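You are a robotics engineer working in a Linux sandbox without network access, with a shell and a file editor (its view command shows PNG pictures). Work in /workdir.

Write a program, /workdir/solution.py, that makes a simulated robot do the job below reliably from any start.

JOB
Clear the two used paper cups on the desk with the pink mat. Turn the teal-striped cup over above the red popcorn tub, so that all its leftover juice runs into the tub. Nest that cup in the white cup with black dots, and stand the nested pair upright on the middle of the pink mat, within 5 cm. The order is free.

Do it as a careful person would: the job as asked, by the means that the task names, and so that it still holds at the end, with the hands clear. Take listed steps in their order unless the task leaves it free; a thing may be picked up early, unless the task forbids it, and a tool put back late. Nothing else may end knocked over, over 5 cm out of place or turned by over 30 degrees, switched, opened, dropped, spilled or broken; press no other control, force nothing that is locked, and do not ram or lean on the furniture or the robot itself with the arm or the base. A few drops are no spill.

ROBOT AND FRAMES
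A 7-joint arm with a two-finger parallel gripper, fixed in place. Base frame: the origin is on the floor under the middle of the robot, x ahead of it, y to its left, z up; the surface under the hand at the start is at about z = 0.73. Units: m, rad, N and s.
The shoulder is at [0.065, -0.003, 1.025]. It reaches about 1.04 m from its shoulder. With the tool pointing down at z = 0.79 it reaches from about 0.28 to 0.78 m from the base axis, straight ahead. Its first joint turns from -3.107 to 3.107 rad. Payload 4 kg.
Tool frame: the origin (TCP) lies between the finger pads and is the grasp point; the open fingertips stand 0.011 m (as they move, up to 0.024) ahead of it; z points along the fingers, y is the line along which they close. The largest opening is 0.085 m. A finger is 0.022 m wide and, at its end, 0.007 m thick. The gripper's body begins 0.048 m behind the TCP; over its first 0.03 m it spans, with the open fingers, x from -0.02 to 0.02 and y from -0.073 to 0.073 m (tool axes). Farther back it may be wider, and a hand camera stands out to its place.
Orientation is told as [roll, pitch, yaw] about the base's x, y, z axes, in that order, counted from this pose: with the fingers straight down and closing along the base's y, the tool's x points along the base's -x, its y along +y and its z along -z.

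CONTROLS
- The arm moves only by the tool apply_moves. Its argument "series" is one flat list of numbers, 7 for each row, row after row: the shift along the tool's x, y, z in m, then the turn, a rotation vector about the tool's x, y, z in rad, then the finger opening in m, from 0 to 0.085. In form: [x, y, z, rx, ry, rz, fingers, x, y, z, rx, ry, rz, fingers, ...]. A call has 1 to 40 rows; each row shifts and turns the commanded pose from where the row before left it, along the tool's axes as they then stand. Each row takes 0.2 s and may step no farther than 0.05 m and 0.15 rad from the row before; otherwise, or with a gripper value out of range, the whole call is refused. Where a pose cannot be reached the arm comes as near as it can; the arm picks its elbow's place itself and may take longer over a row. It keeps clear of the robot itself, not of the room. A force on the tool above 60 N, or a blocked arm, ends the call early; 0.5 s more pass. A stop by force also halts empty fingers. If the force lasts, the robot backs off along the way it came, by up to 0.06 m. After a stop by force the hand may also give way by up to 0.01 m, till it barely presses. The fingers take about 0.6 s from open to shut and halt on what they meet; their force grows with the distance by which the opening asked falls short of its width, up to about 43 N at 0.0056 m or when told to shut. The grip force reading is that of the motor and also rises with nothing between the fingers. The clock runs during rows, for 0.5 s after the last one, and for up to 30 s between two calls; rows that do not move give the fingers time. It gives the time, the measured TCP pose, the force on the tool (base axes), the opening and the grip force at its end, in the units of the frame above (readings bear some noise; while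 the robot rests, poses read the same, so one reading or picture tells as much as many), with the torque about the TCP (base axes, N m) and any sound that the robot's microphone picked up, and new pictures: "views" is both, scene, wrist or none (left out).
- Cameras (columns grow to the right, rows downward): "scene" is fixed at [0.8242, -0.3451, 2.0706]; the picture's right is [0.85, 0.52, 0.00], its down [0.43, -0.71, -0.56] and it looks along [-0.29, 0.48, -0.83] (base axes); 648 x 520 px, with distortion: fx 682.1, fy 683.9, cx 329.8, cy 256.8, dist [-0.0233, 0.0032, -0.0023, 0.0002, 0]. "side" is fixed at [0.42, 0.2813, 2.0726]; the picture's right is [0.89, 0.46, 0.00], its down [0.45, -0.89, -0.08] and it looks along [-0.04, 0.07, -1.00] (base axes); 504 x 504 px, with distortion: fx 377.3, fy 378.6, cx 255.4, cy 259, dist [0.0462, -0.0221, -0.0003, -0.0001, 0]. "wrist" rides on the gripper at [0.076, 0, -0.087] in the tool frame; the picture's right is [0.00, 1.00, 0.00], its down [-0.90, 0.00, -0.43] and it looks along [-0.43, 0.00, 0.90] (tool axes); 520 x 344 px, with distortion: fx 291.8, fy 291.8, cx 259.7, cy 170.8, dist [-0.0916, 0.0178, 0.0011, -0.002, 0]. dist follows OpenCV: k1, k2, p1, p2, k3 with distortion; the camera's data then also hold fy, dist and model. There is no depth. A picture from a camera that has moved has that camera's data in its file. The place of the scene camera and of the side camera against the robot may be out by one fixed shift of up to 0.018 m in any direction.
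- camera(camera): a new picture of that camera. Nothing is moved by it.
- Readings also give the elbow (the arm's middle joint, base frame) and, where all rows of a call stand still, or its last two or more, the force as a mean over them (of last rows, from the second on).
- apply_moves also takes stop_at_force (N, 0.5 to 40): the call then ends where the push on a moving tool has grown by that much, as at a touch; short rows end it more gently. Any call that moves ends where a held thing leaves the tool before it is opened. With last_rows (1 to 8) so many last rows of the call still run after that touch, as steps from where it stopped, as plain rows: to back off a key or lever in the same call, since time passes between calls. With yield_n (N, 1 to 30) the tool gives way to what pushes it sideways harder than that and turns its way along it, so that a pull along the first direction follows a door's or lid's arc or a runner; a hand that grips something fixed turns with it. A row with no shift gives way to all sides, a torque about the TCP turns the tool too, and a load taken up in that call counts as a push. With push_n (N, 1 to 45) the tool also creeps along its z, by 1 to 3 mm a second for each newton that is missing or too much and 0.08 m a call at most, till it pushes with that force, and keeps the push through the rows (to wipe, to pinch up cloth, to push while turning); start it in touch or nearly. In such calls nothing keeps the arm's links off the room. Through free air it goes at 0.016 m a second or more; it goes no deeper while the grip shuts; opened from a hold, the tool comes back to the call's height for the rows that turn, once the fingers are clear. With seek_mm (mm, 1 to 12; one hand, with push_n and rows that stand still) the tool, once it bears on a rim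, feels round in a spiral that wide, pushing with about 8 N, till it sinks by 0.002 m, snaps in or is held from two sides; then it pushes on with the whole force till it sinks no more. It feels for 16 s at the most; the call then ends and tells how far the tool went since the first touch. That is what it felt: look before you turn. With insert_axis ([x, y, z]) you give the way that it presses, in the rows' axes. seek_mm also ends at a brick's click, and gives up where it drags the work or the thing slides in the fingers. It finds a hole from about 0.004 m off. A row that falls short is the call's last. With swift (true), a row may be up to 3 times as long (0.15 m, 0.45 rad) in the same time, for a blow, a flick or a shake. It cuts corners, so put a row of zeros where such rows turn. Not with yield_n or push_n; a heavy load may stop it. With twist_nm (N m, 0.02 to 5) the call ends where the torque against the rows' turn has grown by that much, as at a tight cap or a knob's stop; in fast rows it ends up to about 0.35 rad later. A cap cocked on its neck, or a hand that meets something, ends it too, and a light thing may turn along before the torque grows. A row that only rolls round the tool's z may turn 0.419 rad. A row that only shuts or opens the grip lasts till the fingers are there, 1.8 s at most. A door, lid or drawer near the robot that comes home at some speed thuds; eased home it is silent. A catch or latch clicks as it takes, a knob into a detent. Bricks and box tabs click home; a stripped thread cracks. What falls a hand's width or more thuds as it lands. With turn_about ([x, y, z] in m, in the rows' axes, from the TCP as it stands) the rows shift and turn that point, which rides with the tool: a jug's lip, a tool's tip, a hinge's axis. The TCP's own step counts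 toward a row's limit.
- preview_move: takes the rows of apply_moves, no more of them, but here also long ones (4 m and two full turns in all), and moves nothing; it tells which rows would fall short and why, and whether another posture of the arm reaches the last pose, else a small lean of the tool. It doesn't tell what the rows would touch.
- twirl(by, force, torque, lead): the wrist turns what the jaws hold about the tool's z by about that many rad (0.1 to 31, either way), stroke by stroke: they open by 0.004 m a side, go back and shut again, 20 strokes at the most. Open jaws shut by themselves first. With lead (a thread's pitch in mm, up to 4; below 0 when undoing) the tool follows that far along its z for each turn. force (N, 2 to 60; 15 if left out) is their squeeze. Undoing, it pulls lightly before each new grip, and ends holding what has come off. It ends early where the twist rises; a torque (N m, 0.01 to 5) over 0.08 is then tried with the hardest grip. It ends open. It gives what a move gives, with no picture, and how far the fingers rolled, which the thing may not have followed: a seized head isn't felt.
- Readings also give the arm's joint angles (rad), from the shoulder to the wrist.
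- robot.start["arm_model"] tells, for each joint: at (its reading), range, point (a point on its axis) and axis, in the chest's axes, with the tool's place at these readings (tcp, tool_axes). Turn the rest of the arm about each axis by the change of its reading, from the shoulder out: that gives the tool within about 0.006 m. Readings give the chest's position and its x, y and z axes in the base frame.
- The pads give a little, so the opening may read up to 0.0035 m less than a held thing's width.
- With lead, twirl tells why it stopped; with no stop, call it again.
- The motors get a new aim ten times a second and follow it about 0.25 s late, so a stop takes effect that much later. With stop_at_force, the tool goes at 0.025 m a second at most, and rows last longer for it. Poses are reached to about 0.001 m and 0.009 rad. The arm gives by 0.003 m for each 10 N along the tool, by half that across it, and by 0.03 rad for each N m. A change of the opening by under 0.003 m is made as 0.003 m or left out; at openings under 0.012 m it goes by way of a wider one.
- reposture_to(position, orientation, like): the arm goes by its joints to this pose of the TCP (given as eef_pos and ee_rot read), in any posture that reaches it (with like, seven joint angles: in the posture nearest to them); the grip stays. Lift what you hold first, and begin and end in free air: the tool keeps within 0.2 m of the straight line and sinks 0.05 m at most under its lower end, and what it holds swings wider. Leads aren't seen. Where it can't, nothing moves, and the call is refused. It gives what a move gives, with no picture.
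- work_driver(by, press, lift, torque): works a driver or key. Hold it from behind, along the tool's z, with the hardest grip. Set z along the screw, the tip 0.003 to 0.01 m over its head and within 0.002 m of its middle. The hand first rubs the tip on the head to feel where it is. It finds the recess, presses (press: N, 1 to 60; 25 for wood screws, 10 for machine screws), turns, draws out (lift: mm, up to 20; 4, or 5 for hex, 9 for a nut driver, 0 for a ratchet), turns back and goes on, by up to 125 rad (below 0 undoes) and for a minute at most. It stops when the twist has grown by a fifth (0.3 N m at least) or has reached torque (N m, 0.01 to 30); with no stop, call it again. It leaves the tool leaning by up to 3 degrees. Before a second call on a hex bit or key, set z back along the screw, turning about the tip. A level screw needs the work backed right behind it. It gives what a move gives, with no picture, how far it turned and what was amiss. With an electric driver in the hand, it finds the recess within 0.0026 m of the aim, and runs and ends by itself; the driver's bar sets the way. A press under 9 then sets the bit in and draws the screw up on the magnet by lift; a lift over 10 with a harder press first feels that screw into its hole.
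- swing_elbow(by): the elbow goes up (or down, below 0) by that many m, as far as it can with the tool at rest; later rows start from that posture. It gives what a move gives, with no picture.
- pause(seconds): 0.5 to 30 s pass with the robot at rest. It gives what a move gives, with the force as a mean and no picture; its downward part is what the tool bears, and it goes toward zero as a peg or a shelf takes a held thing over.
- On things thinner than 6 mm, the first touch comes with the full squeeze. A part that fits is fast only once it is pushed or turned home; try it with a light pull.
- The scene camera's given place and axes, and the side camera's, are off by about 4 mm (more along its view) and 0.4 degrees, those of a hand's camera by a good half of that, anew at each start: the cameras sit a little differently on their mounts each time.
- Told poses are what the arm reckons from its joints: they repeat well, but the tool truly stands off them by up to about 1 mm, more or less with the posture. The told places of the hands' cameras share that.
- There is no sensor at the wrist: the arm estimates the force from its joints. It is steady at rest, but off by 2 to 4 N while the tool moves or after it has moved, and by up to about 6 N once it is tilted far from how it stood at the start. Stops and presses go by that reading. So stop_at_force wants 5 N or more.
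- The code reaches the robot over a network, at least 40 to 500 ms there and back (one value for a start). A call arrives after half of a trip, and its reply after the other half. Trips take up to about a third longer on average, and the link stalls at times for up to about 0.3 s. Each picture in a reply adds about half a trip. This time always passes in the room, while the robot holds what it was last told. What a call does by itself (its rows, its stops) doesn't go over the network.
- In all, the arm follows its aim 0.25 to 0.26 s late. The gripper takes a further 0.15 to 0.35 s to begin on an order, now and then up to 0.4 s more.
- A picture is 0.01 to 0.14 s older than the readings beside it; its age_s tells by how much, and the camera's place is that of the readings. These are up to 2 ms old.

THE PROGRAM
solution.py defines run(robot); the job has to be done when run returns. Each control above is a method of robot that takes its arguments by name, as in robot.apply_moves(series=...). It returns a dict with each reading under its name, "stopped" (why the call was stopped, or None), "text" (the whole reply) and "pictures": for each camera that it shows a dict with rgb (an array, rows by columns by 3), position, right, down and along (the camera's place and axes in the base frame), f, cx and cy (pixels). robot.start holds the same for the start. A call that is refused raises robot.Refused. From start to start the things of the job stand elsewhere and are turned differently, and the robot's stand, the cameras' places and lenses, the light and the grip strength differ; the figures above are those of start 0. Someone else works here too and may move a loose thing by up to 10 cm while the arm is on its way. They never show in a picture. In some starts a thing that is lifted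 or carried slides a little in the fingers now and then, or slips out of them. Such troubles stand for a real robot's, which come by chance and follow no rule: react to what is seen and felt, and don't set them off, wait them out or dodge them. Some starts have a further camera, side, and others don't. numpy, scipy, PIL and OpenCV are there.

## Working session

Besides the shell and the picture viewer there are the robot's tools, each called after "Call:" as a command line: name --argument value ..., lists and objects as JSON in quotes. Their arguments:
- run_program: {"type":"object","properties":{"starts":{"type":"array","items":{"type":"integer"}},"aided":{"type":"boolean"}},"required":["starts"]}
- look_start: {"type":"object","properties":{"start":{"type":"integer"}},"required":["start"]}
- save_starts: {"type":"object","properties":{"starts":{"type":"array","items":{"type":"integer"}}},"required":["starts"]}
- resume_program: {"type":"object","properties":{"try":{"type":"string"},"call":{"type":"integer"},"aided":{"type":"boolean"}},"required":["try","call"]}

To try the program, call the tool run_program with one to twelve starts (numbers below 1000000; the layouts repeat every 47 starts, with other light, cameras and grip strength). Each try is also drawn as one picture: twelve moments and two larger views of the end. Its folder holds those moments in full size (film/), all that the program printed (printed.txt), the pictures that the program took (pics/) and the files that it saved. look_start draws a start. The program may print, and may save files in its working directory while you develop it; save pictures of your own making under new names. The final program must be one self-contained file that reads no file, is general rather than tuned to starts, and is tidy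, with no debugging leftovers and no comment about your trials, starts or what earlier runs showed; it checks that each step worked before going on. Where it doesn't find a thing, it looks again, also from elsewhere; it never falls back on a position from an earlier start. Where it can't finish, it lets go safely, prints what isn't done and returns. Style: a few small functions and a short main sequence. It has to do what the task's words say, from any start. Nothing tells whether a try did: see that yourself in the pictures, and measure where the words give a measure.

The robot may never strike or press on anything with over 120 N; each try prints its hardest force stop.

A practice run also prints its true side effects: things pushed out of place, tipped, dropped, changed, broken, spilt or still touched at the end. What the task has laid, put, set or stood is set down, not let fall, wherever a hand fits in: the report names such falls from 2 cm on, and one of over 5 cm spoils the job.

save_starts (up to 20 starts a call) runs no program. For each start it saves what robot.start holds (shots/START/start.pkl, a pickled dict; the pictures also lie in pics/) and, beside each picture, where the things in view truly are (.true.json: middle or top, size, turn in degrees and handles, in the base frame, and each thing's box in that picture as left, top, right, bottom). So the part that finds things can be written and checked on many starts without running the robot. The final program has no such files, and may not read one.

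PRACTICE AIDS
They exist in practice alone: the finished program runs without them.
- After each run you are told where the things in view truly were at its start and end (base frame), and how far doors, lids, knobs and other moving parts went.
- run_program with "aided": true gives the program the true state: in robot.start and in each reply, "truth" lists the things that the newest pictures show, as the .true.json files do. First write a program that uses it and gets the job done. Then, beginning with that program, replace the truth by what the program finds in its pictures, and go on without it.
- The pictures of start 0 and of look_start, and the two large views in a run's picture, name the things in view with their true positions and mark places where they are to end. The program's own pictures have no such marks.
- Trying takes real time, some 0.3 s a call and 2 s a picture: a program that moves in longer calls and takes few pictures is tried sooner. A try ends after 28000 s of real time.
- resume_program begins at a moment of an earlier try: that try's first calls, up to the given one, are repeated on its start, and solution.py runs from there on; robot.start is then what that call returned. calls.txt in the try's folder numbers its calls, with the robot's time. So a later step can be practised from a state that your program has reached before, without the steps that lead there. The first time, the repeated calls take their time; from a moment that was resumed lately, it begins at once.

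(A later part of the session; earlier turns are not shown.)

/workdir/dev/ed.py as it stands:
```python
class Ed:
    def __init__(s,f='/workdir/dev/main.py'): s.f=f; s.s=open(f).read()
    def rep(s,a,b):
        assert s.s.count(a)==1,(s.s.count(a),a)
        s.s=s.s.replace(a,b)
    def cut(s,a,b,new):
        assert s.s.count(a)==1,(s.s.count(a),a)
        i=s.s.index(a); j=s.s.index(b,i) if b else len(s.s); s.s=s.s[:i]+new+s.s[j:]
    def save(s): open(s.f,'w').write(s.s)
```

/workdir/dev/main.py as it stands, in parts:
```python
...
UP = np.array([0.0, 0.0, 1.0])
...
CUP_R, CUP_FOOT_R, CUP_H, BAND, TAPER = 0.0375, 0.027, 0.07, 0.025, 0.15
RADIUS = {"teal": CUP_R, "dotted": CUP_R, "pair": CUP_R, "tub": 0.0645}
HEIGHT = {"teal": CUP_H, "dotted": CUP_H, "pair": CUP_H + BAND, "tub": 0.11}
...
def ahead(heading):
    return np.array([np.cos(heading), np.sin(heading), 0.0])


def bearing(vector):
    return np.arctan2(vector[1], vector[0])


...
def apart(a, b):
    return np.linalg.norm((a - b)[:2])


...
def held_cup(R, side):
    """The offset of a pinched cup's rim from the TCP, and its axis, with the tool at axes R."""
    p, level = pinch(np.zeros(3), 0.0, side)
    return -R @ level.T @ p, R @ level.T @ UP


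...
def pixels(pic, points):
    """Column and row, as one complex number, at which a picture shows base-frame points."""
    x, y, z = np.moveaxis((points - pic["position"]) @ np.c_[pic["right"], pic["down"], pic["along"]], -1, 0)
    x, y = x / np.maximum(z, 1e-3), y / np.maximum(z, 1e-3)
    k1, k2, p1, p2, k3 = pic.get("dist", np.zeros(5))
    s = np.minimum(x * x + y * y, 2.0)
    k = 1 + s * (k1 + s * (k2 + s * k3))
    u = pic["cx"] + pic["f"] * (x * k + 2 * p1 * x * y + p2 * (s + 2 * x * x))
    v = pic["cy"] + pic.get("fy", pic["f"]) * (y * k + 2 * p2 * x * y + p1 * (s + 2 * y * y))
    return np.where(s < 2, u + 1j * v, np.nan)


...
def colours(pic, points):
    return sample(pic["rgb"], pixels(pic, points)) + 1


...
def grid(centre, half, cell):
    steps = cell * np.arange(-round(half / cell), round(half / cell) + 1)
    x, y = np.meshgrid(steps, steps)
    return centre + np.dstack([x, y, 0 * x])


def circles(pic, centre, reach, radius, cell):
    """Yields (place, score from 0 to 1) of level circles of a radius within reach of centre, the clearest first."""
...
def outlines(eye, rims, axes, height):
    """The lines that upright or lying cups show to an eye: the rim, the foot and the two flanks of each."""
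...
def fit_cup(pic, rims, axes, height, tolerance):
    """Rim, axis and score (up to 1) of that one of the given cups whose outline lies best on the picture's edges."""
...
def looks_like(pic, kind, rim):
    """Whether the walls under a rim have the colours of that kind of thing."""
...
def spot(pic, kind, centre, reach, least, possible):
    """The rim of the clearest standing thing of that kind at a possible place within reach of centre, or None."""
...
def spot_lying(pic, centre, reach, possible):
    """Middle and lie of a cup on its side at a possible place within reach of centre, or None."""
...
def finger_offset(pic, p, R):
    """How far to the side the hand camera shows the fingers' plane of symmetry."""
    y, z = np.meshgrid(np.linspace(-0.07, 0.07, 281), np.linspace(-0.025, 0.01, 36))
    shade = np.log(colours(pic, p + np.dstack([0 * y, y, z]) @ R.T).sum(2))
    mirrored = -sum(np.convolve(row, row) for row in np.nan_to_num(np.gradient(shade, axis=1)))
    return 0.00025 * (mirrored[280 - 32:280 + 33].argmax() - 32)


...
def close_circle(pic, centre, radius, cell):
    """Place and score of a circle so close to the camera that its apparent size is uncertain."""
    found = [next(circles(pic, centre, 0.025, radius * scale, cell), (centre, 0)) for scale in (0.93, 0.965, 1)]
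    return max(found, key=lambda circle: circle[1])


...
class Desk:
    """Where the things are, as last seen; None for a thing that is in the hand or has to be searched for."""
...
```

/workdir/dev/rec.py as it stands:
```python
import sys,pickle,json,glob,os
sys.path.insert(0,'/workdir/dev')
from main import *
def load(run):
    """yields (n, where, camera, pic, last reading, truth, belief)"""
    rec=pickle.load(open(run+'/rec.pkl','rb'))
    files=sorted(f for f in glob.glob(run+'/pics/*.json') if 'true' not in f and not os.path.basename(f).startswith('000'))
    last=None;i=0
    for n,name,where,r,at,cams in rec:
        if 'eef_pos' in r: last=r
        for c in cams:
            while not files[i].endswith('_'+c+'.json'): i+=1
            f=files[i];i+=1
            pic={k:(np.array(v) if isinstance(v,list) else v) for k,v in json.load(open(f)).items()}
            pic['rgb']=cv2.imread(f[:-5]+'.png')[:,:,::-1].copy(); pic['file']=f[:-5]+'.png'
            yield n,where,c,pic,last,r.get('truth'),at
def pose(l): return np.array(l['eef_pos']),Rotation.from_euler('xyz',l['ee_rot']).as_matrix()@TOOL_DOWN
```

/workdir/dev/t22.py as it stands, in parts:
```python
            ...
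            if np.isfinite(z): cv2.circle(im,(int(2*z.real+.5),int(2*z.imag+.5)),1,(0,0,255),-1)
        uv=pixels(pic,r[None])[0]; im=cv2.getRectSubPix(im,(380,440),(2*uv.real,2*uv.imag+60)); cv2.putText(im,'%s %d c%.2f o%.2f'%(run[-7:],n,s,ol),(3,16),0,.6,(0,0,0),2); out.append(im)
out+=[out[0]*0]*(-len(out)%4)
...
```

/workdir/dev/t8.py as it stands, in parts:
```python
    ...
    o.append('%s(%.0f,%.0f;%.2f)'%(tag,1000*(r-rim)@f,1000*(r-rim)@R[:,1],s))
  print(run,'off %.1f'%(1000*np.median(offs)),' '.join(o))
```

```bash
cd /workdir; grep -n "" runs/027_start3/trace.txt | cut -d: -f2- | sed 's/ el\[.*//; s/p\[[^]]*\]\/0//' | cut -c1-240 | awk '$1<=24 || ($1>=92 && $1<=135)'; echo; grep -E "nest/(lower|follow)/send " runs/027_start3/trace.txt | cut -c1-250
```

```text
1 get_ready/survey/mat_corners/views/picture scene T:t[0.473, -0.132, 0.765]/0  t[0.682, -0.133, 0.763]/82
2 get_ready/survey/search/views/picture scene
3 get_ready/survey/search/views/picture scene
4 get_ready/survey/search/views/picture scene
5 stand_up/travel/swing 0 t46.3 [0.606, -0.117, 0.97] w36.0 f0.0 Fz-1 |q[-0.2, 0.3, 0.1, 2.0, 2.5, -0.3, -2.3]
6 stand_up/travel/swing 0 t55.6 [0.603, -0.117, 0.969] w36.0 f0.1 Fz-2 |q[-0.3, 0.3, -0.0, 2.0, -0.5, 0.3, 0.7]
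7 stand_up/travel/swing 0 t58.1 [0.578, -0.112, 0.96] w36.0 f0.0 Fz-1 |q[-0.2, 0.3, -0.0, 2.0, -0.1, 0.3, 0.1]
8 stand_up/travel/follow/send 1 t58.9 [0.577, -0.111, 0.959] w36.0 f0.0 Fz-1 |q[-0.2, 0.3, -0.0, 2.0, -0.1, 0.3, 0.1]
9 stand_up/picture wrist
10 stand_up/travel/swing 0 t68.1 [0.628, -0.153, 0.96] w36.0 f0.1 Fz0 |q[-0.1, 0.4, 0.0, 1.8, 0.5, 0.5, -1.5]
11 stand_up/travel/swing 0 t77.6 [0.633, -0.156, 0.959] w36.0 f0.0 Fz0 |q[-0.2, 0.5, -0.1, 1.7, -2.5, -0.5, 1.4]
12 stand_up/travel/swing 0 t82.5 [0.662, -0.163, 0.96] w36.0 f0.1 Fz-0 |q[-0.0, 0.7, -0.0, 1.4, -2.5, -1.0, 0.1]
13 stand_up/travel/swing 0 t86.8 [0.668, -0.105, 0.96] w36.0 f0.1 Fz1 |q[0.1, 0.9, -0.0, 0.9, -2.6, -1.5, -1.1]
14 stand_up/travel/swing 0 t102.5 [0.668, -0.098, 0.959] w36.0 f0.0 Fz0 |q[0.1, 0.9, -0.0, 0.8, 0.5, 1.6, 1.9]
15 stand_up/travel/swing 0 t104.4 [0.668, -0.062, 0.96] w36.0 f0.1 Fz1 |q[0.1, 1.0, 0.0, 0.6, 0.5, 1.8, 1.5]
16 stand_up/travel/follow/send 1 t105.2 [0.668, -0.061, 0.96] w36.0 f0.1 Fz-1 |q[0.1, 1.0, 0.0, 0.6, 0.5, 1.8, 1.5]
17 stand_up/follow/send 4 t106.6 [0.668, -0.062, 0.85] w36.0 f0.1 Fz1 |q[0.1, 1.1, 0.0, 0.8, 0.5, 1.5, 1.4]
18 stand_up/picture wrist
19 stand_up/follow/send 6 t108.8 [0.655, -0.086, 0.787] w36.0 f0.1 Fz1 |q[0.1, 1.2, 0.0, 0.8, 0.5, 1.5, 1.4]
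20 stand_up/fingers 4 t110.7 [0.655, -0.086, 0.787] w4.8 f20.0 Fz1 T:t[0.473, -0.132, 0.765]/0  t[0.679, -0.135, 0.763]/82 |q[0.1, 1.2, 0.0, 0.8, 0.5, 1.5, 1.4]
21 stand_up/fingers 1 t111.5 [0.655, -0.086, 0.787] w4.8 f20.1 Fz1 |q[0.1, 1.2, 0.0, 0.8, 0.5, 1.5, 1.4]
22 stand_up/follow/send 6 t113.0 [0.655, -0.086, 0.911] w0.0 f18.7 Fz1 H[119, -4, -53]/0 STOP stopped in row 5: the held thing left the tool; the commande |q[0.1, 1.1, 0.0, 0.6, 0.5, 1.7, 1.5]
23 stand_up/follow/send/call wrist H[119, -4, -53]/0
24 stand_up/follow/send/check_grip/fingers 4 t114.5 [0.656, -0.086, 0.91] w0.0 f19.0 Fz0 H[119, -4, -52]/0 |q[0.1, 1.1, 0.0, 0.6, 0.5, 1.7, 1.5]
92 nest_teal/approach/travel/swing 0 t237.7 [0.482, -0.116, 0.96] w36.0 f0.0 Fz0 |q[-0.7, 0.7, 0.0, 1.5, 2.4, -1.6, -0.8]
93 nest_teal/approach/travel/follow/send 1 t238.5 [0.482, -0.117, 0.961] w36.0 f0.0 Fz0 |q[-0.7, 0.7, 0.0, 1.5, 2.4, -1.6, -0.8]
94 nest_teal/approach/look/picture wrist
95 nest_teal/approach/look/picture scene
96 nest_teal/pick/grasp/follow/send 5 t243.2 [0.505, -0.033, 0.848] w36.0 f0.0 Fz0 |q[-0.6, 0.8, -0.0, 1.7, 2.3, -1.2, -0.7]
97 nest_teal/pick/grasp/picture wrist
98 nest_teal/pick/grasp/follow/send 5 t245.1 [0.517, 0.026, 0.809] w36.0 f0.1 Fz-0 |q[-0.5, 0.9, -0.1, 1.8, 2.2, -1.1, -0.7]
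99 nest_teal/pick/grasp/fingers 4 t247.1 [0.517, 0.026, 0.809] w6.7 f23.1 Fz0 T:t[0.484, 0.041, 0.769]/3  t[0.487, 0.28, 0.768]/0 |q[-0.5, 0.9, -0.1, 1.8, 2.2, -1.0, -0.7]
100 nest_teal/pick/grasp/fingers 1 t247.8 [0.517, 0.026, 0.809] w6.7 f22.8 Fz0 |q[-0.5, 0.9, -0.1, 1.8, 2.2, -1.0, -0.7]
101 nest_teal/pick/follow/send 2 t248.8 [0.517, 0.026, 0.823] w6.7 f22.4 Fz-1 H[0, 0, 2]/3 |q[-0.5, 0.9, -0.1, 1.8, 2.2, -1.1, -0.7]
102 nest_teal/pick/follow/send/call wrist H[0, 0, 2]/3
103 nest_teal/nest/approach/carry/follow/send 11 t251.8 [0.465, 0.137, 0.85] w6.7 f22.9 Fz-1 H[1, -1, 2]/3 |q[-0.4, 0.7, -0.2, 2.2, 1.8, -0.7, -0.5]
104 nest_teal/nest/approach/look/picture wrist H[1, -1, 2]/3
105 nest_teal/nest/approach/look/picture scene H[1, -1, 2]/3
106 nest_teal/nest/follow/send 5 t255.2 [0.517, 0.25, 0.897] w6.7 f22.7 Fz-0 H[2, -1, 0]/3 |q[-0.2, 0.6, -0.3, 2.1, 1.7, -0.6, -0.8]
107 nest_teal/nest/follow/send/call wrist H[1, -2, 0]/3
108 nest_teal/nest/lower/send 16 t257.6 [0.517, 0.25, 0.875] w6.7 f22.6 Fz-0 H[2, -2, 0]/3 STOP stopped in row 8: the force on the tool changed by as much a |q[-0.2, 0.7, -0.3, 2.1, 1.6, -0.6, -0.7]
109 nest_teal/nest/lower/send/check_grip/fingers 4 t258.9 [0.517, 0.25, 0.875] w6.7 f22.8 Fz0 H[2, -1, -1]/3 |q[-0.2, 0.7, -0.3, 2.1, 1.6, -0.6, -0.7]
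110 nest_teal/nest/lower/send/check_grip/fingers 1 t259.7 [0.517, 0.25, 0.875] w6.7 f22.4 Fz0 H[2, -1, -1]/3 |q[-0.2, 0.7, -0.3, 2.1, 1.6, -0.6, -0.7]
111 make_safe/set_down/carry/follow/send 17 t263.8 [0.586, 0.074, 0.85] w6.7 f22.4 Fz-2 H[2, -1, 0]/3 |q[0.3, 0.7, 0.2, 2.4, 0.2, -0.8, -0.3]
112 make_safe/set_down/lower/send 11 t266.5 [0.584, 0.074, 0.81] w6.7 f22.3 Fz2 H[2, -2, 0]/3 |q[0.3, 0.8, 0.2, 2.4, 0.2, -0.9, -0.3]
113 make_safe/set_down/let_go/fingers 4 t268.5 [0.584, 0.075, 0.81] w36.0 f0.0 Fz-0 T:t[0.593, 0.11, 0.768]/0  t[0.487, 0.28, 0.768]/0 |q[0.3, 0.8, 0.2, 2.4, 0.2, -0.9, -0.3]
114 make_safe/set_down/let_go/fingers 1 t269.3 [0.584, 0.075, 0.809] w36.0 f0.0 Fz-0 |q[0.3, 0.8, 0.2, 2.4, 0.2, -0.9, -0.3]
115 make_safe/set_down/let_go/follow/send 3 t270.5 [0.584, 0.074, 0.849] w36.0 f0.0 Fz-1 |q[0.3, 0.7, 0.2, 2.4, 0.2, -0.8, -0.3]
116 make_safe/rise/follow/send 3 t272.4 [0.584, 0.075, 0.959] w36.0 f0.0 Fz1 |q[0.2, 0.3, 0.2, 2.3, 0.3, -0.3, -0.4]
117 nest_teal/approach/travel/swing 0 t278.0 [0.627, 0.191, 0.96] w36.0 f0.0 Fz-1 |q[0.0, 0.5, -0.0, 1.9, 1.7, -0.7, -1.2]
118 nest_teal/approach/travel/swing 0 t281.6 [0.569, 0.134, 0.959] w36.0 f0.1 Fz-1 |q[-0.1, 0.9, 0.0, 1.1, 2.4, -1.7, -1.0]
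119 nest_teal/approach/travel/follow/send 1 t282.4 [0.569, 0.133, 0.961] w36.0 f0.0 Fz-1 |q[-0.1, 0.9, 0.0, 1.1, 2.4, -1.7, -1.0]
120 nest_teal/approach/look/picture wrist
121 nest_teal/approach/look/picture scene
122 nest_teal/approach/travel/swing 0 t286.8 [0.609, -0.051, 0.96] w36.0 f0.1 Fz1 |q[-0.5, 0.9, 0.0, 1.1, 2.4, -1.6, -1.1]
123 nest_teal/approach/travel/follow/send 1 t287.5 [0.609, -0.051, 0.96] w36.0 f0.1 Fz3 |q[-0.5, 0.9, 0.0, 1.1, 2.4, -1.6, -1.1]
124 nest_teal/approach/look/picture wrist
125 nest_teal/approach/look/picture scene
126 nest_teal/pick/grasp/follow/send 5 t292.4 [0.622, 0.036, 0.848] w36.0 f0.0 Fz-2 |q[-0.3, 1.0, 0.0, 1.3, 2.3, -1.3, -0.9]
127 nest_teal/pick/grasp/picture wrist
128 nest_teal/pick/grasp/follow/send 5 t294.3 [0.629, 0.098, 0.809] w36.0 f0.1 Fz-2 |q[-0.3, 1.0, -0.0, 1.3, 2.2, -1.2, -0.9]
129 nest_teal/pick/grasp/fingers 4 t296.2 [0.628, 0.097, 0.809] w6.7 f22.3 Fz-1 T:t[0.594, 0.108, 0.769]/2  t[0.487, 0.28, 0.768]/0 |q[-0.3, 1.0, -0.0, 1.3, 2.2, -1.2, -0.9]
130 nest_teal/pick/grasp/fingers 1 t297.0 [0.628, 0.097, 0.809] w6.7 f22.5 Fz-1 |q[-0.3, 1.0, -0.0, 1.3, 2.2, -1.2, -0.9]
131 nest_teal/pick/follow/send 2 t298.0 [0.628, 0.097, 0.825] w6.7 f22.4 Fz-0 H[0, -1, 0]/2 |q[-0.2, 1.0, -0.0, 1.3, 2.2, -1.2, -0.9]
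132 nest_teal/pick/follow/send/call wrist H[0, -1, 0]/2
133 nest_teal/nest/approach/carry/follow/send 13 t301.4 [0.468, 0.133, 0.85] w6.7 f22.9 Fz-0 H[0, -1, 1]/1 |q[-0.4, 0.7, -0.2, 2.2, 1.7, -0.8, -0.5]
134 nest_teal/nest/approach/look/picture wrist H[0, -1, 1]/1
135 nest_teal/nest/approach/look/picture scene H[0, -1, 1]/1

106 nest_teal/nest/follow/send 5 t255.2 [0.517, 0.25, 0.897] w6.7 f22.7 Fz-0 H[2, -1, 0]/3 |q[-0.2, 0.6, -0.3, 2.1, 1.7, -0.6, -0.8] el[0.3, -0.04, 1.37]
108 nest_teal/nest/lower/send 16 t257.6 [0.517, 0.25, 0.875] w6.7 f22.6 Fz-0 H[2, -2, 0]/3 STOP stopped in row 8: the force on the tool changed by as much a |q[-0.2, 0.7, -0.3, 2.1, 1.6, -0.6, -0.7] el[0.32, -0.05, 1.35]
136 nest_teal/nest/follow/send 5 t304.6 [0.516, 0.251, 0.897] w6.7 f22.4 Fz-0 H[0, -1, 0]/1 |q[-0.1, 0.6, -0.3, 2.1, 1.6, -0.6, -0.8] el[0.3, -0.03, 1.37]
137 nest_teal/nest/lower/send 16 t306.9 [0.517, 0.25, 0.873] w6.7 f22.4 Fz1 H[0, -2, 1]/1 STOP stopped in row 8: the force on the tool changed by as much a |q[-0.1, 0.7, -0.3, 2.1, 1.6, -0.6, -0.6] el[0.32, -0.04, 1.36]
167 nest_teal/nest/follow/send 5 t352.9 [0.518, 0.25, 0.896] w6.7 f22.6 Fz-1 H[3, -1, 0]/4 |q[-0.1, 0.6, -0.3, 2.1, 1.7, -0.6, -0.8] el[0.3, -0.03, 1.37]
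168 nest_teal/nest/lower/send 16 t356.4 [0.515, 0.251, 0.85] w6.4 f21.9 Fz-0 H[6, 0, 1]/9 STOP stopped in row 14: the force on the tool changed by as much  |q[-0.1, 0.7, -0.3, 2.1, 1.5, -0.6, -0.5] el[0.34, -0.04, 1.34]
201 nest_teal/nest/follow/send 5 t409.3 [0.517, 0.254, 0.896] w4.5 f19.2 Fz-1 H[2, 0, -5]/3 |q[-0.6, 1.0, -1.2, 2.0, 0.8, 0.1, 0.3] el[0.33, -0.22, 1.26]
202 nest_teal/nest/lower/send 16 t413.2 [0.516, 0.254, 0.841] w4.8 f19.3 Fz0 H[2, 1, -5]/3 STOP stopped in row 16: the force on the tool changed by as much  |q[-0.6, 1.0, -1.0, 2.1, 0.8, -0.0, 0.4] el[0.36, -0.2, 1.24]
```

```bash
cd /workdir/dev; cat > t27.py <<'E'
from rec import *
import sys
for run in sys.argv[1:]:
    rec=pickle.load(open(run+'/rec.pkl','rb'))
    for i,(n,name,where,r,at,cams) in enumerate(rec):
        if where.endswith('nest/follow/send') and 'truth' in r:
            p,R=pose(r); f=ahead(bearing(R[:,2])); lf=np.cross(UP,f)
            side=1 if held_cup(R,1)[1][2]>held_cup(R,-1)[1][2] else -1
            cups=sorted((t for t in r['truth'] if t['name']=='treat cup'),key=lambda t:t['centre'][2])
            if len(cups)<2: continue
            d,t=(np.array(c['centre']) for c in cups)
            F=lambda v:'(%3.0f,%3.0f)'%(1000*v@f,1000*side*v@lf)
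            nxt=[x for x in rec[i:i+4] if x[2].endswith('lower/send')]
            print(run[8:],n,'side%+d h%4.0f'%(side,np.degrees(bearing(f))),'belief-true',F(at['dotted']-d),'aim-belief',F(p+held_cup(R,side)[0]-at['dotted']),'held-aim',F(t-p-held_cup(R,side)[0]),'total',F(t-d),'tilt',cups[1]['tilt'],'w%.1f'%(1000*r['width']),'-> z%.3f'%nxt[0][3]['eef_pos'][2] if nxt else '')
E
python3 t27.py ../runs/02[3-9]_* ../runs/030*
```

```text
023_start0 53 side-1 h  76 belief-true ( -2,  0) aim-belief (  0, -1) held-aim (  1,  2) total ( -1,  1) tilt 1 w6.7 -> z0.837
023_start1 98 side-1 h  94 belief-true ( -1, -2) aim-belief (  0,  1) held-aim ( -0,  3) total ( -1,  2) tilt 1 w7.6 -> z0.837
023_start10 121 side-1 h  77 belief-true ( -3,  0) aim-belief (  1, -1) held-aim (  1,  2) total ( -2,  1) tilt 2 w7.2 -> z0.836
023_start13 53 side-1 h  76 belief-true ( -0, -1) aim-belief (  0, -0) held-aim (  1,  1) total (  1, -0) tilt 2 w7.3 -> z0.837
023_start3 75 side-1 h  70 belief-true ( -7,  2) aim-belief (  0, -0) held-aim (  1,  1) total ( -6,  2) tilt 2 w5.6 -> z0.840
023_start5 58 side-1 h 101 belief-true (  0, -0) aim-belief (  1, -0) held-aim (  4, -1) total (  4, -2) tilt 3 w5.2 -> z0.841
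023_start8 61 side-1 h 100 belief-true ( -1,  4) aim-belief ( -1,  1) held-aim ( -1, -3) total ( -3,  1) tilt 3 w5.2 -> z0.842
023_start9 81 side-1 h 106 belief-true ( -1, -0) aim-belief (  1, -1) held-aim (  0,  2) total ( -0,  1) tilt 1 w6.6 -> z0.836
024_start11 58 side+1 h 109 belief-true ( -0, -1) aim-belief ( -1, -0) held-aim (  1,  2) total (  0,  1) tilt 1 w6.7 -> z0.836
024_start12 58 side+1 h 110 belief-true ( -2,  2) aim-belief ( -0,  0) held-aim ( 11, -1) total (  9,  1) tilt 13 w5.5 -> z0.878
024_start12 89 side-1 h 107 belief-true ( -1, -0) aim-belief (  0,  0) held-aim (  3,  1) total (  2,  1) tilt 5 w6.7 -> z0.844
024_start14 60 side-1 h 107 belief-true ( -7,  2) aim-belief ( -1, -1) held-aim ( 10, -1) total (  2,  1) tilt 10 w5.3 -> z0.875
024_start14 91 side-1 h 106 belief-true ( -7,  3) aim-belief ( -1,  0) held-aim (  3,  1) total ( -4,  4) tilt 3 w6.8 -> z0.835
024_start15 53 side-1 h 107 belief-true (  1, -2) aim-belief (  1, -0) held-aim (  0,  3) total (  2,  1) tilt 1 w7.2 -> z0.834
024_start16 109 side-1 h  76 belief-true (  1, -1) aim-belief (  1,  0) held-aim (  1,  1) total (  2,  1) tilt 1 w6.5 -> z0.836
024_start17 79 side+1 h  80 belief-true ( -0,  1) aim-belief ( -0, -0) held-aim ( -1,  0) total ( -1,  1) tilt 1 w6.0 -> z0.839
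024_start18 58 side+1 h  79 belief-true (  1,  2) aim-belief ( -0, -1) held-aim (  0, -0) total (  1,  1) tilt 2 w6.8 -> z0.838
024_start19 66 side-1 h  71 belief-true ( -2,  0) aim-belief (  0, -1) held-aim (  1,  1) total ( -1,  0) tilt 2 w7.2 -> z0.837
024_start2 56 side-1 h 100 belief-true ( -2,  2) aim-belief (  0,  1) held-aim (  1, -0) total ( -1,  3) tilt 2 w7.2 -> z0.836
024_start4 54 side-1 h 100 belief-true ( -4,  1) aim-belief ( -1,  1) held-aim (  1,  1) total ( -4,  3) tilt 1 w6.7 -> z0.836
024_start6 58 side+1 h  86 belief-true ( -1, -0) aim-belief ( -0, -2) held-aim ( -0,  3) total ( -2,  1) tilt 0 w7.2 -> z0.835
024_start7 53 side-1 h  76 belief-true ( -0,  1) aim-belief (  0, -0) held-aim (  1,  1) total (  1,  2) tilt 2 w7.2 -> z0.837
025_start3 149 side+1 h  80 belief-true ( -5,  0) aim-belief (  1,  0) held-aim (  5,  1) total (  1,  1) tilt 7 w6.4 -> z0.846
026_start10 95 side-1 h  76 belief-true ( -3,  1) aim-belief (  1,  1) held-aim (  5, -1) total (  3,  1) tilt 6 w4.0 -> z0.860
026_start10 127 side-1 h  76 belief-true ( -3,  1) aim-belief (  1,  0) held-aim (  0, -0) total ( -2,  1) tilt 2 w6.8 -> z0.837
027_start3 106 side-1 h  70 belief-true ( -7,  2) aim-belief (  0,  1) held-aim (  2,  2) total ( -5,  5) tilt 3 w6.7 -> z0.875
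027_start3 136 side-1 h  70 belief-true ( -7,  2) aim-belief (  1,  0) held-aim ( -0,  1) total ( -7,  4) tilt 1 w6.7 -> z0.873
027_start3 167 side-1 h  70 belief-true ( -7,  2) aim-belief ( -1,  2) held-aim (  2,  2) total ( -5,  5) tilt 4 w6.7 -> z0.850
027_start3 201 side-1 h  70 belief-true ( -6,  1) aim-belief (  0,  0) held-aim (  2, -0) total ( -4,  1) tilt 3 w4.5 -> z0.841
028_start5 65 side-1 h  82 belief-true (  0, -1) aim-belief ( -0,  1) held-aim (  1,  2) total (  1,  2) tilt 2 w7.2 -> z0.837
029_start9 66 side-1 h 106 belief-true ( -1, -1) aim-belief (  0,  0) held-aim (  0, -2) total ( -0, -2) tilt 3 w4.7 -> z0.841
030_start13 64 side-1 h  76 belief-true ( -2, -1) aim-belief (  0,  0) held-aim (  2, -1) total (  1, -1) tilt 3 w5.1 -> z0.842
```

```bash
cd /workdir/dev; cat > t28.py <<'E'
from rec import *
import sys
out=[]
for a in sys.argv[1:]:
    run,ns=a.split(':'); ns=[int(x) for x in ns.split(',')]; offs=[]
    for n,w,c,pic,l,T,at in load('../runs/'+run):
        if c!='wrist' or l is None: continue
        if l['width']>.02: offs.append(finger_offset(pic,*pose(l)))
        if n not in ns: continue
        pic={**pic,'position':pic['position']-np.median(offs)*pic['right']}
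        p,R=pose(l); k='dotted'
        t=min((np.array(t['centre']) for t in T if t['name']=='treat cup'),key=lambda c:apart(c,at[k]))+.035*UP
        rim,s=next(circles(pic,at[k],.13,CUP_R,.003))
        rims=grid(rim,.02,.002).reshape(-1,3); r,_,ol=fit_cup(pic,rims,UP+0*rims,HEIGHT[k],.002)
        f=next(circles(pic,r,.005,CUP_R,.0007))[0]; fw=ahead(bearing(R[:,2]))
        print(run,n,'coarse %.1f outline %.1f fine %.1f'%tuple(1000*(x-t)@fw for x in (rim,r,f)),'off %.1f'%(1000*np.median(offs)),'z',at[k][2],t[2],'age',pic['age_s'])
        im=cv2.resize(pic['rgb'][:,:,::-1],None,fx=3,fy=3)
        for x,col in ((f,(0,0,255)),(t,(0,160,0))):
          for z in pixels(pic,outlines(pic['position'],x[None],UP[None],HEIGHT[k])).ravel():
            if np.isfinite(z): cv2.circle(im,(int(3*z.real+1),int(3*z.imag+1)),2,col,-1)
        uv=pixels(pic,r[None])[0]; im=cv2.getRectSubPix(im,(500,760),(3*uv.real,3*uv.imag+220)); cv2.putText(im,'%s %d c%.2f o%.2f'%(run[-7:],n,s,ol),(3,16),0,.6,(0,0,0),2); out.append(im)
cv2.imwrite('m.png',np.hstack(out))
E
python3 t28.py 027_start3:104 024_start14:58 024_start7:51
```

```text
027_start3 104 coarse -5.4 outline -5.4 fine -7.2 off -0.8 z 0.8029999999999999 0.803 age 0.124
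024_start14 58 coarse -4.1 outline -4.7 fine -7.1 off -2.0 z 0.8029999999999999 0.803 age 0.041
024_start7 51 coarse -1.0 outline -1.0 fine -0.3 off 1.9 z 0.8029999999999999 0.803 age 0.046
```

View /workdir/dev/m.png

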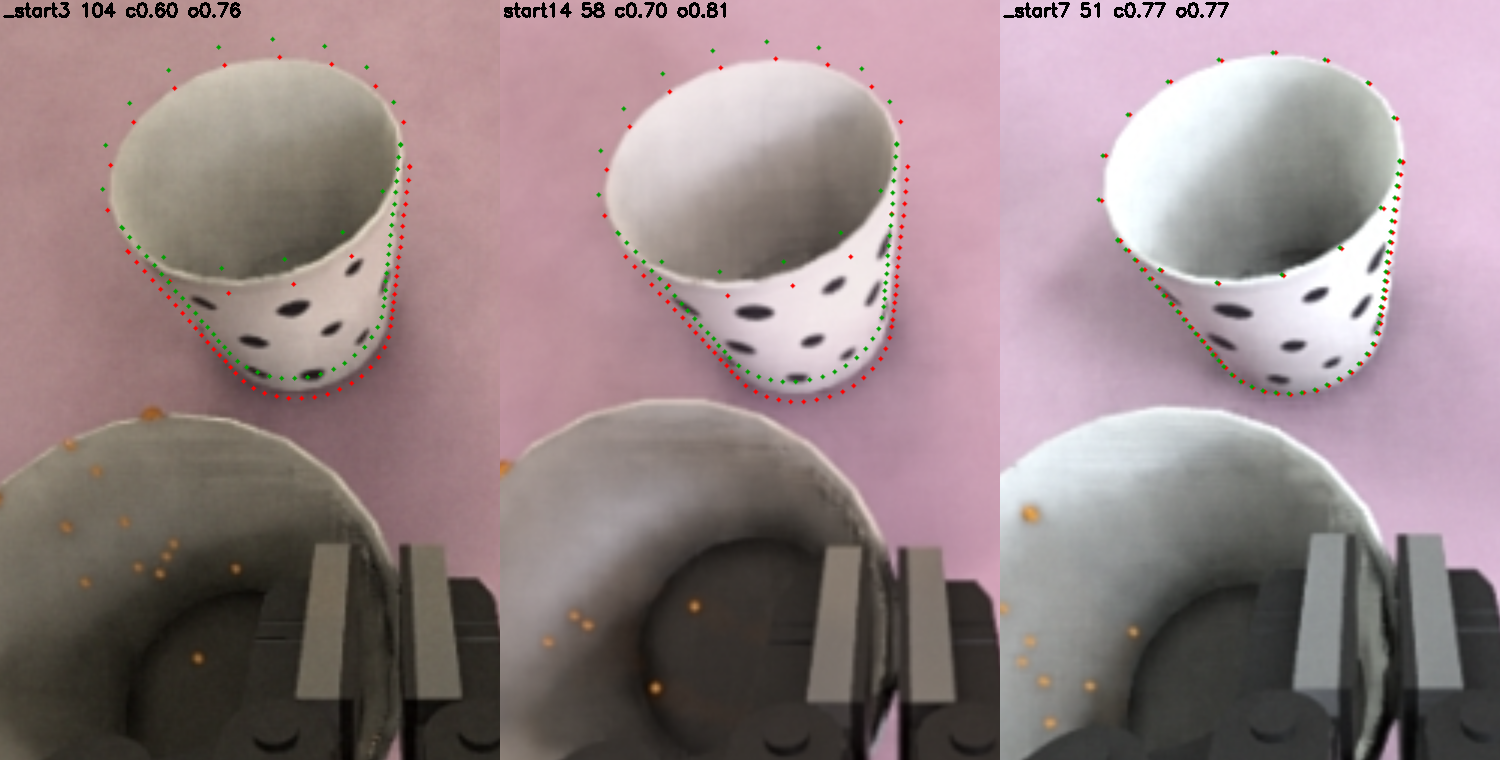

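```bash
cd /workdir/dev; cat > t29.py <<'E'
from rec import *
import sys
tiles=[]; rows=[]
for run in sorted(sys.argv[1:],key=lambda r:int(r.split('start')[1])):
    offs=[]; tips=[]; errs=[]; first=True
    for n,w,c,pic,l,T,at in load(run):
        if c!='wrist' or l is None: continue
        p,R=pose(l)
        if l['width']>.02: offs.append(finger_offset(pic,p,R))
        pic={**pic,'position':pic['position']-np.median(offs)*pic['right']}
        if .034<l['width']<.038:
            y,z=np.meshgrid(np.linspace(-.04,.04,321),np.linspace(.04,-.03,281))
            im=colours(pic,p+np.dstack([0*y+.011,y,z])@R.T)
            if first: tiles.append(np.nan_to_num(im).clip(0,255).astype(np.uint8)[:,:,::-1].copy()); cv2.putText(tiles[-1],run[-7:],(3,14),0,.5,(0,0,0)); first=False
            sel=(abs(abs(y[0])-l['width']/2-.0035)<.002)
            g=np.linalg.norm(np.gradient(np.log(im[:,sel]),axis=0),axis=2).mean(1)
            a=g[:140].argmax(); b=140+g[140:].argmax(); tips.append((1000*z[a,0],1000*z[b,0]))
        if 'nest/approach/look' in w:
            t=min((np.array(t['centre']) for t in T if t['name']=='treat cup'),key=lambda c:apart(c,at['dotted']))+.035*UP
            fw=ahead(bearing(R[:,2])); r=spot(pic,'dotted',at['dotted'],.1,.4,lambda p:True); q=close_circle(pic,r,CUP_R,.001)[0]
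            errs.append((1000*(r-t)@fw,1000*(q-t)@fw))
    tips=np.array(tips); print(run[8:],'tip %.2f rear %.2f'%tuple(np.median(tips,0)),'spread',np.round(np.ptp(tips,axis=0),1),'n',len(tips),'err %.1f close %.1f'%tuple(np.mean(errs,0)))
    rows.append([*np.median(tips,0),*np.mean(errs,0)])
rows=np.array(rows); print(np.round(np.corrcoef(rows.T),2)); np.save('t29.npy',rows)
for j in (2,3):
  for cols in ([0],[1],[0,1]):
    A=np.c_[rows[:,cols],np.ones(len(rows))]; k=np.linalg.lstsq(A,rows[:,j],rcond=None)[0]; print(j,cols,np.round(k,2),'sd %.2f -> %.2f'%(rows[:,j].std(),(rows[:,j]-A@k).std()))
cv2.imwrite('m.png',np.vstack([np.hstack(tiles[i:i+5]) for i in range(0,20,5)]))
E
OMP_NUM_THREADS=1 python3 t29.py ../runs/02[34]_*
```

```text
023_start0 tip 19.25 rear -14.00 spread [2.5 2. ] n 7 err -1.7 close -2.0
023_start1 tip 17.75 rear -15.25 spread [2.2 1.3] n 13 err -1.1 close -1.1
024_start2 tip 16.75 rear -16.50 spread [1.5 1.2] n 7 err -1.8 close -1.6
023_start3 tip 17.00 rear -14.25 spread [12.   2.8] n 9 err -6.7 close -5.2
024_start4 tip 14.75 rear -18.00 spread [1.5 0.8] n 7 err -3.7 close -3.7
023_start5 tip 21.00 rear -12.50 spread [2.5 0.8] n 7 err 0.3 close 0.5
024_start6 tip 20.75 rear -12.25 spread [2.5 1.5] n 7 err -1.5 close -1.5
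024_start7 tip 21.00 rear -12.00 spread [1.5 1.5] n 7 err -0.3 close -0.6
023_start8 tip 15.62 rear -17.25 spread [30.5  1.5] n 16 err -1.2 close -1.2
023_start9 tip 20.00 rear -13.50 spread [2.5 2. ] n 11 err -1.0 close -0.8
023_start10 tip 19.88 rear -12.62 spread [2.5 1.5] n 14 err -3.2 close -3.4
024_start11 tip 19.25 rear -14.50 spread [3.  1.5] n 7 err -0.0 close -0.0
024_start12 tip 17.88 rear -15.62 spread [2. 1.] n 10 err -1.6 close -1.5
023_start13 tip 19.75 rear -13.50 spread [1.  1.5] n 7 err -0.3 close -0.6
024_start14 tip 17.00 rear -14.25 spread [10.2  1.3] n 10 err -6.9 close -4.9
024_start15 tip 23.00 rear -11.25 spread [1.8 0.8] n 7 err 1.1 close 1.1
024_start16 tip 20.75 rear -13.75 spread [1.5 0.5] n 12 err 0.3 close 0.1
024_start17 tip 19.50 rear -14.50 spread [2.2 1. ] n 9 err -0.3 close -0.3
024_start18 tip 21.25 rear -12.25 spread [1.8 1.5] n 7 err 0.9 close 0.8
024_start19 tip 16.12 rear -17.38 spread [2.  1.8] n 10 err -1.7 close -1.7
[[1.   0.93 0.62 0.66]
 [0.93 1.   0.32 0.37]
 [0.62 0.32 1.   0.98]
 [0.66 0.37 0.98 1.  ]]
2 [0] [  0.62 -13.22] sd 2.13 -> 1.67
2 [1] [0.37 3.7 ] sd 2.13 -> 2.01
2 [0, 1] [  2.35  -2.12 -76.18] sd 2.13 -> 0.79
3 [0] [  0.52 -11.27] sd 1.71 -> 1.29
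3 [1] [0.34 3.47] sd 1.71 -> 1.58
3 [0, 1] [  1.81  -1.58 -58.19] sd 1.71 -> 0.68
```

View /workdir/dev/m.png

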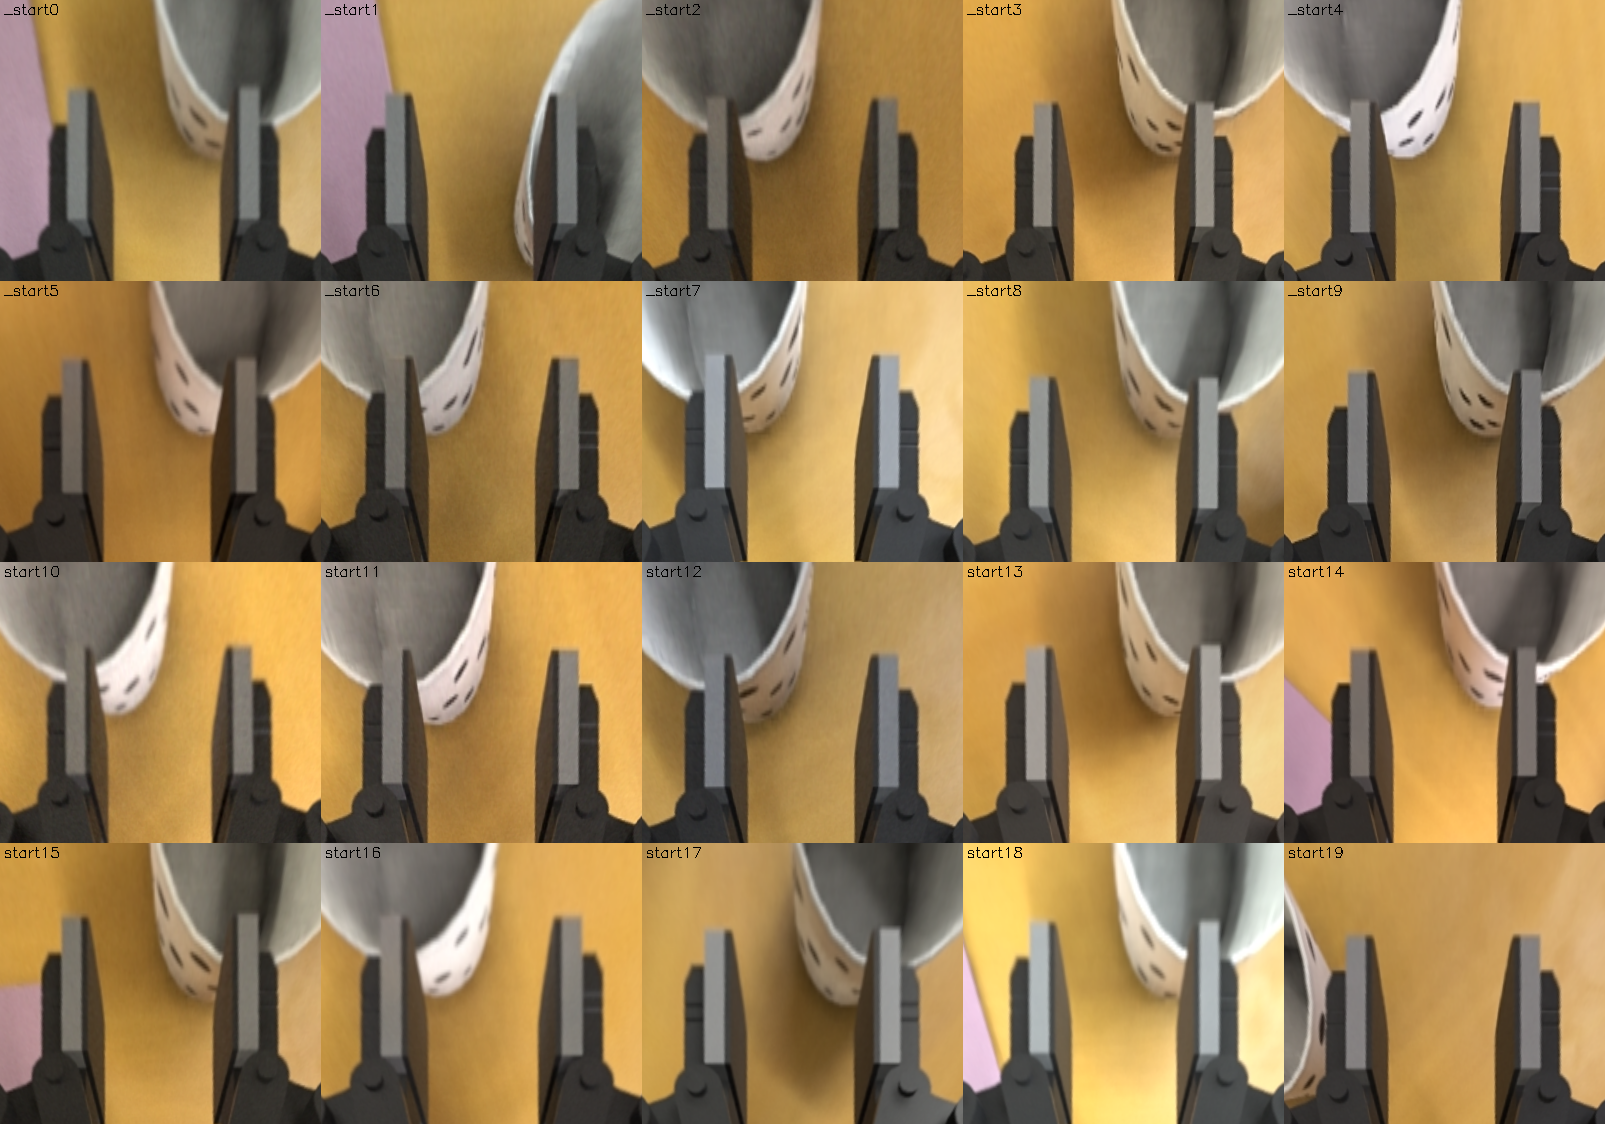

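```bash
cd /workdir/dev; cat > t30.py <<'E'
from rec import *
import sys
from multiprocessing import Pool
def one(run):
    offs=[]; out=[]
    for n,w,c,pic,l,T,at in load(run):
        if c!='wrist' or l is None: continue
        p,R=pose(l)
        if l['width']>.02: offs.append(finger_offset(pic,p,R))
        pic={**pic,'position':pic['position']-np.median(offs)*pic['right']}
        if 'nest/approach/look' in w or 'grasp/picture' in w:
            k=min((k for k in at if at[k] is not None),key=lambda k:apart(at[k],p+.1*ahead(bearing(R[:,2]))))
            t=min((np.array(t['centre']) for t in T if t['name']=='treat cup'),key=lambda c:apart(c,at[k]))+.035*UP
            if apart(t,at[k])>.015: continue
            fw=ahead(bearing(R[:,2])); lf=np.cross(UP,fw); r=next(circles(pic,at[k],.012,CUP_R,.0007))[0]; ray=(r-pic['position'])/(r-pic['position'])[2]
            res=[r,close_circle(pic,r,CUP_R,.001)[0]]
            F=[next(circles(pic,r+dz*ray,.006,.037,.001)) for dz in np.arange(-.01,.0101,.002)]; res.append(max(F,key=lambda f:f[1])[0])
            rims=np.vstack([grid(r+dz*ray,.005,.001).reshape(-1,3) for dz in np.arange(-.01,.0101,.001)])
            res.append(fit_cup(pic,rims,UP+0*rims,CUP_H,.0007)[0])
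            rims=grid(r,.005,.0005).reshape(-1,3); res.append(fit_cup(pic,rims,UP+0*rims,CUP_H,.001)[0])
            out.append(('nest' if 'look' in w else 'grasp',run[8:],n,np.array([[1000*(x-t)@fw,1000*(x-t)@lf,1000*(x-t)[2]] for x in res])))
    return out
if __name__=='__main__':
    with Pool(2) as p: R=sum(p.map(one,sys.argv[1:],1),[])
    for k in ('nest','grasp'):
        X=np.array([r[3] for r in R if r[0]==k]); print(k,len(X))
        for i,name in enumerate(['fine','close','free circle','free outline','outline']): print('  %-13s mean'%name,np.round(X[:,i].mean(0),1),'sd',np.round(X[:,i].std(0),1),'fw range',np.round([X[:,i,0].min(),X[:,i,0].max()],1))
    for r in R:
        if r[0]=='nest': print(r[1],r[2],np.round(r[3][:,0],1),np.round(r[3][2:4,2],1))
E
OMP_NUM_THREADS=1 OPENBLAS_NUM_THREADS=1 timeout 570 python3 t30.py ../runs/02[34]_*
```

```text
nest 24
  fine          mean [-1.7 -0.1 -0. ] sd [2.3 1.5 0. ] fw range [-7.   1.2]
  close         mean [-1.4  0.5 -0. ] sd [1.8 1.5 0. ] fw range [-5.5  1.2]
  free circle   mean [ 1.   1.  -2.4] sd [1.5 1.4 2.2] fw range [-1.8  5.1]
  free outline  mean [-2.1  0.1  0.7] sd [1.2 1.3 2.1] fw range [-4.5  0.2]
  outline       mean [-1.8  0.3 -0. ] sd [1.5 1.3 0. ] fw range [-5.1  0.7]
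grasp 51
  fine          mean [-0.9 -0.  -0. ] sd [1.6 1.3 0. ] fw range [-5.   2.4]
  close         mean [-0.5  0.3 -0. ] sd [1.4 1.1 0. ] fw range [-5.   2.7]
  free circle   mean [ 0.4  0.6 -1.6] sd [1.9 1.1 3. ] fw range [-3.1  3.8]
  free outline  mean [-1.2  0.1  1.2] sd [1.9 1.3 2.6] fw range [-5.3  2.3]
  outline       mean [-0.7  0.2 -0. ] sd [1.7 1.3 0. ] fw range [-4.8  3.5]
023_start0 51 [-1.5 -1.8  0.2 -1.8 -1.8] [-2. -0.]
023_start1 69 [-1.4 -1.4  0.7 -1.5 -1.5] [-2. -0.]
023_start1 96 [-1.1 -1.1 -1.1 -1.2 -1.2] [-0.  1.]
023_start10 119 [-3.4 -2.7  3.1 -2.7 -2.7] [-6. -0.]
023_start13 51 [-0.5 -0.5  1.5 -1.2 -0.7] [-2.  1.]
023_start3 73 [-6.4 -4.9  0.8 -0.1 -4.6] [-6. -5.]
023_start5 56 [ 0.3  0.3  2.2 -0.7  0.2] [-2.  1.]
023_start8 59 [-1.  -1.   0.9 -2.  -1.9] [-2. -0.]
023_start9 79 [-1.1 -0.9  1.2 -3.1 -1.3] [-2.  2.]
024_start11 56 [-0.1 -0.1  0.2 -3.1 -1.7] [-0.  3.]
024_start12 56 [-2.  -1.6  0.4 -2.6 -3.2] [-2.  1.]
024_start12 87 [-1.5 -1.5  0.4 -3.5 -2.5] [-2.  2.]
024_start14 58 [-7.  -4.5  3.3 -0.6 -4.4] [-8. -4.]
024_start14 89 [-7.  -5.5  0.6 -3.4 -5.1] [-6. -2.]
024_start15 51 [1.2 1.2 5.1 0.2 0.7] [-4.  1.]
024_start16 80 [ 0.4  0.2  2.1 -2.5 -0. ] [-2.  3.]
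024_start16 107 [ 0.7  0.5  0.5 -1.3 -0.4] [-0.  2.]
024_start17 77 [ 0.4  0.4  0.4 -4.5 -1.3] [-0.  5.]
024_start18 56 [ 0.4  1.2  1.4 -1.6 -0.2] [-0.  2.]
024_start19 64 [-1.7 -1.7 -1.7 -3.3 -2.3] [-0.  2.]
024_start2 54 [-1.8 -1.7  0.3 -2.6 -1.7] [-2.  1.]
024_start4 52 [-3.8 -3.8 -1.8 -3.8 -3.8] [-2. -0.]
024_start6 56 [-1.5 -1.6  2.4 -1.6 -1.6] [-4.  1.]
024_start7 51 [-0.1 -0.4  1.9 -1.1 -0.6] [-2.  1.]
```

```bash
cd /workdir/dev; python3 - <<'E'
from ed import Ed
e=Ed()
e.cut('def spot(pic','def spot_lying(','''def spot(pic, kind, centre, reach, least, possible):
    """The rim of the clearest standing thing of that kind at a possible place within reach of centre, or None."""
    for rim, score in circles(pic, centre, reach, RADIUS[kind], 0.003):
        if score < least - 0.12:
            return None
        if not possible(rim):
            continue
        rim, outline = (rim, score) if kind == "tub" else fit_standing(pic, rim, HEIGHT[kind])
        if (score + outline) / 2 > least and possible(rim) and looks_like(pic, kind, rim):
            if kind == "tub" or fit_lying(pic, rim)[2] < outline + 0.05:
                return rim


''')
e.rep('''def fit_lying(pic''','''def fit_standing(pic, rim, height):
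    """Rim and score of the standing cup that fits the picture best, near the given rim."""
    for reach in (0.02, 0.004):
        rims = grid(rim, reach, reach / 10).reshape(-1, 3)
        rim, _, score = fit_cup(pic, rims, UP + 0 * rims, height, 0.002)
    return rim, score


def fit_lying(pic''')
e.rep('side * (CUP_R - 0.002) * ahead','side * (CUP_R - 0.003) * ahead')
e.save()
E
cat > inject.py <<'E'


# ================= dev only: wrong beliefs, to exercise recovery branches
_mid, _cd, _pour, _state = Desk.middle, centre_dotted, pour, {'shift': 0, 'n': 0}
Desk.middle = lambda s: _mid(s) + _state['shift'] * ahead(0.7 + 9 * s.corners[0, 0])
def centre_dotted(arm, desk):
    """stand"""
    _state['shift'] = 0.08
    try: _cd(arm, desk)
    finally: _state['shift'] = 0
def pour(arm, desk, heading):
    _state['n'] += 1
    if _state['n'] == 1:
        desk.at['tub'] = desk.at['tub'] + 0.04 * ahead(heading + 40 * desk.at['tub'][0])
    _pour(arm, desk, heading)
E
cat > t31.py <<'E'
from rec import *
import sys
A=[];B=[]
for run in sys.argv[1:]:
    poured=False
    for n,w,c,pic,l,T,at in load(run):
        if c!='wrist' or l is None or not w.startswith('empty_teal') or not .002<l['width']<.02: continue
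        p,R=pose(l)
        if abs(R[2,1])>.2: continue
        side=1 if held_cup(R,1)[1][2]>held_cup(R,-1)[1][2] else -1
        r,g,b=np.moveaxis(colours(pic,grid(p+held_cup(R,side)[0]-.06*UP,.016,.002)),-1,0); v=np.mean((b<.45*r)&(r>g))
        if w=='empty_teal/picture': B.append(v)
        elif 'pick' in w: A.append(v)
print('before',np.round(sorted(A),2)); print('after',np.round(sorted(B),2))
E
python3 t31.py ../runs/02[34]_*; cd ..; cat dev/main.py dev/inject.py dev/wrap.py > solution.py; python3 -c "import solution"
```

```text
before [0.26 0.28 0.29 0.29 0.33 0.33 0.34 0.35 0.36 0.37 0.38 0.38 0.38 0.39
 0.4  0.41 0.41 0.41 0.44 0.45 0.53]
after [0. 0. 0. 0. 0. 0. 0. 0. 0. 0. 0. 0. 0. 0. 0. 0. 0. 0. 0. 0.]
```

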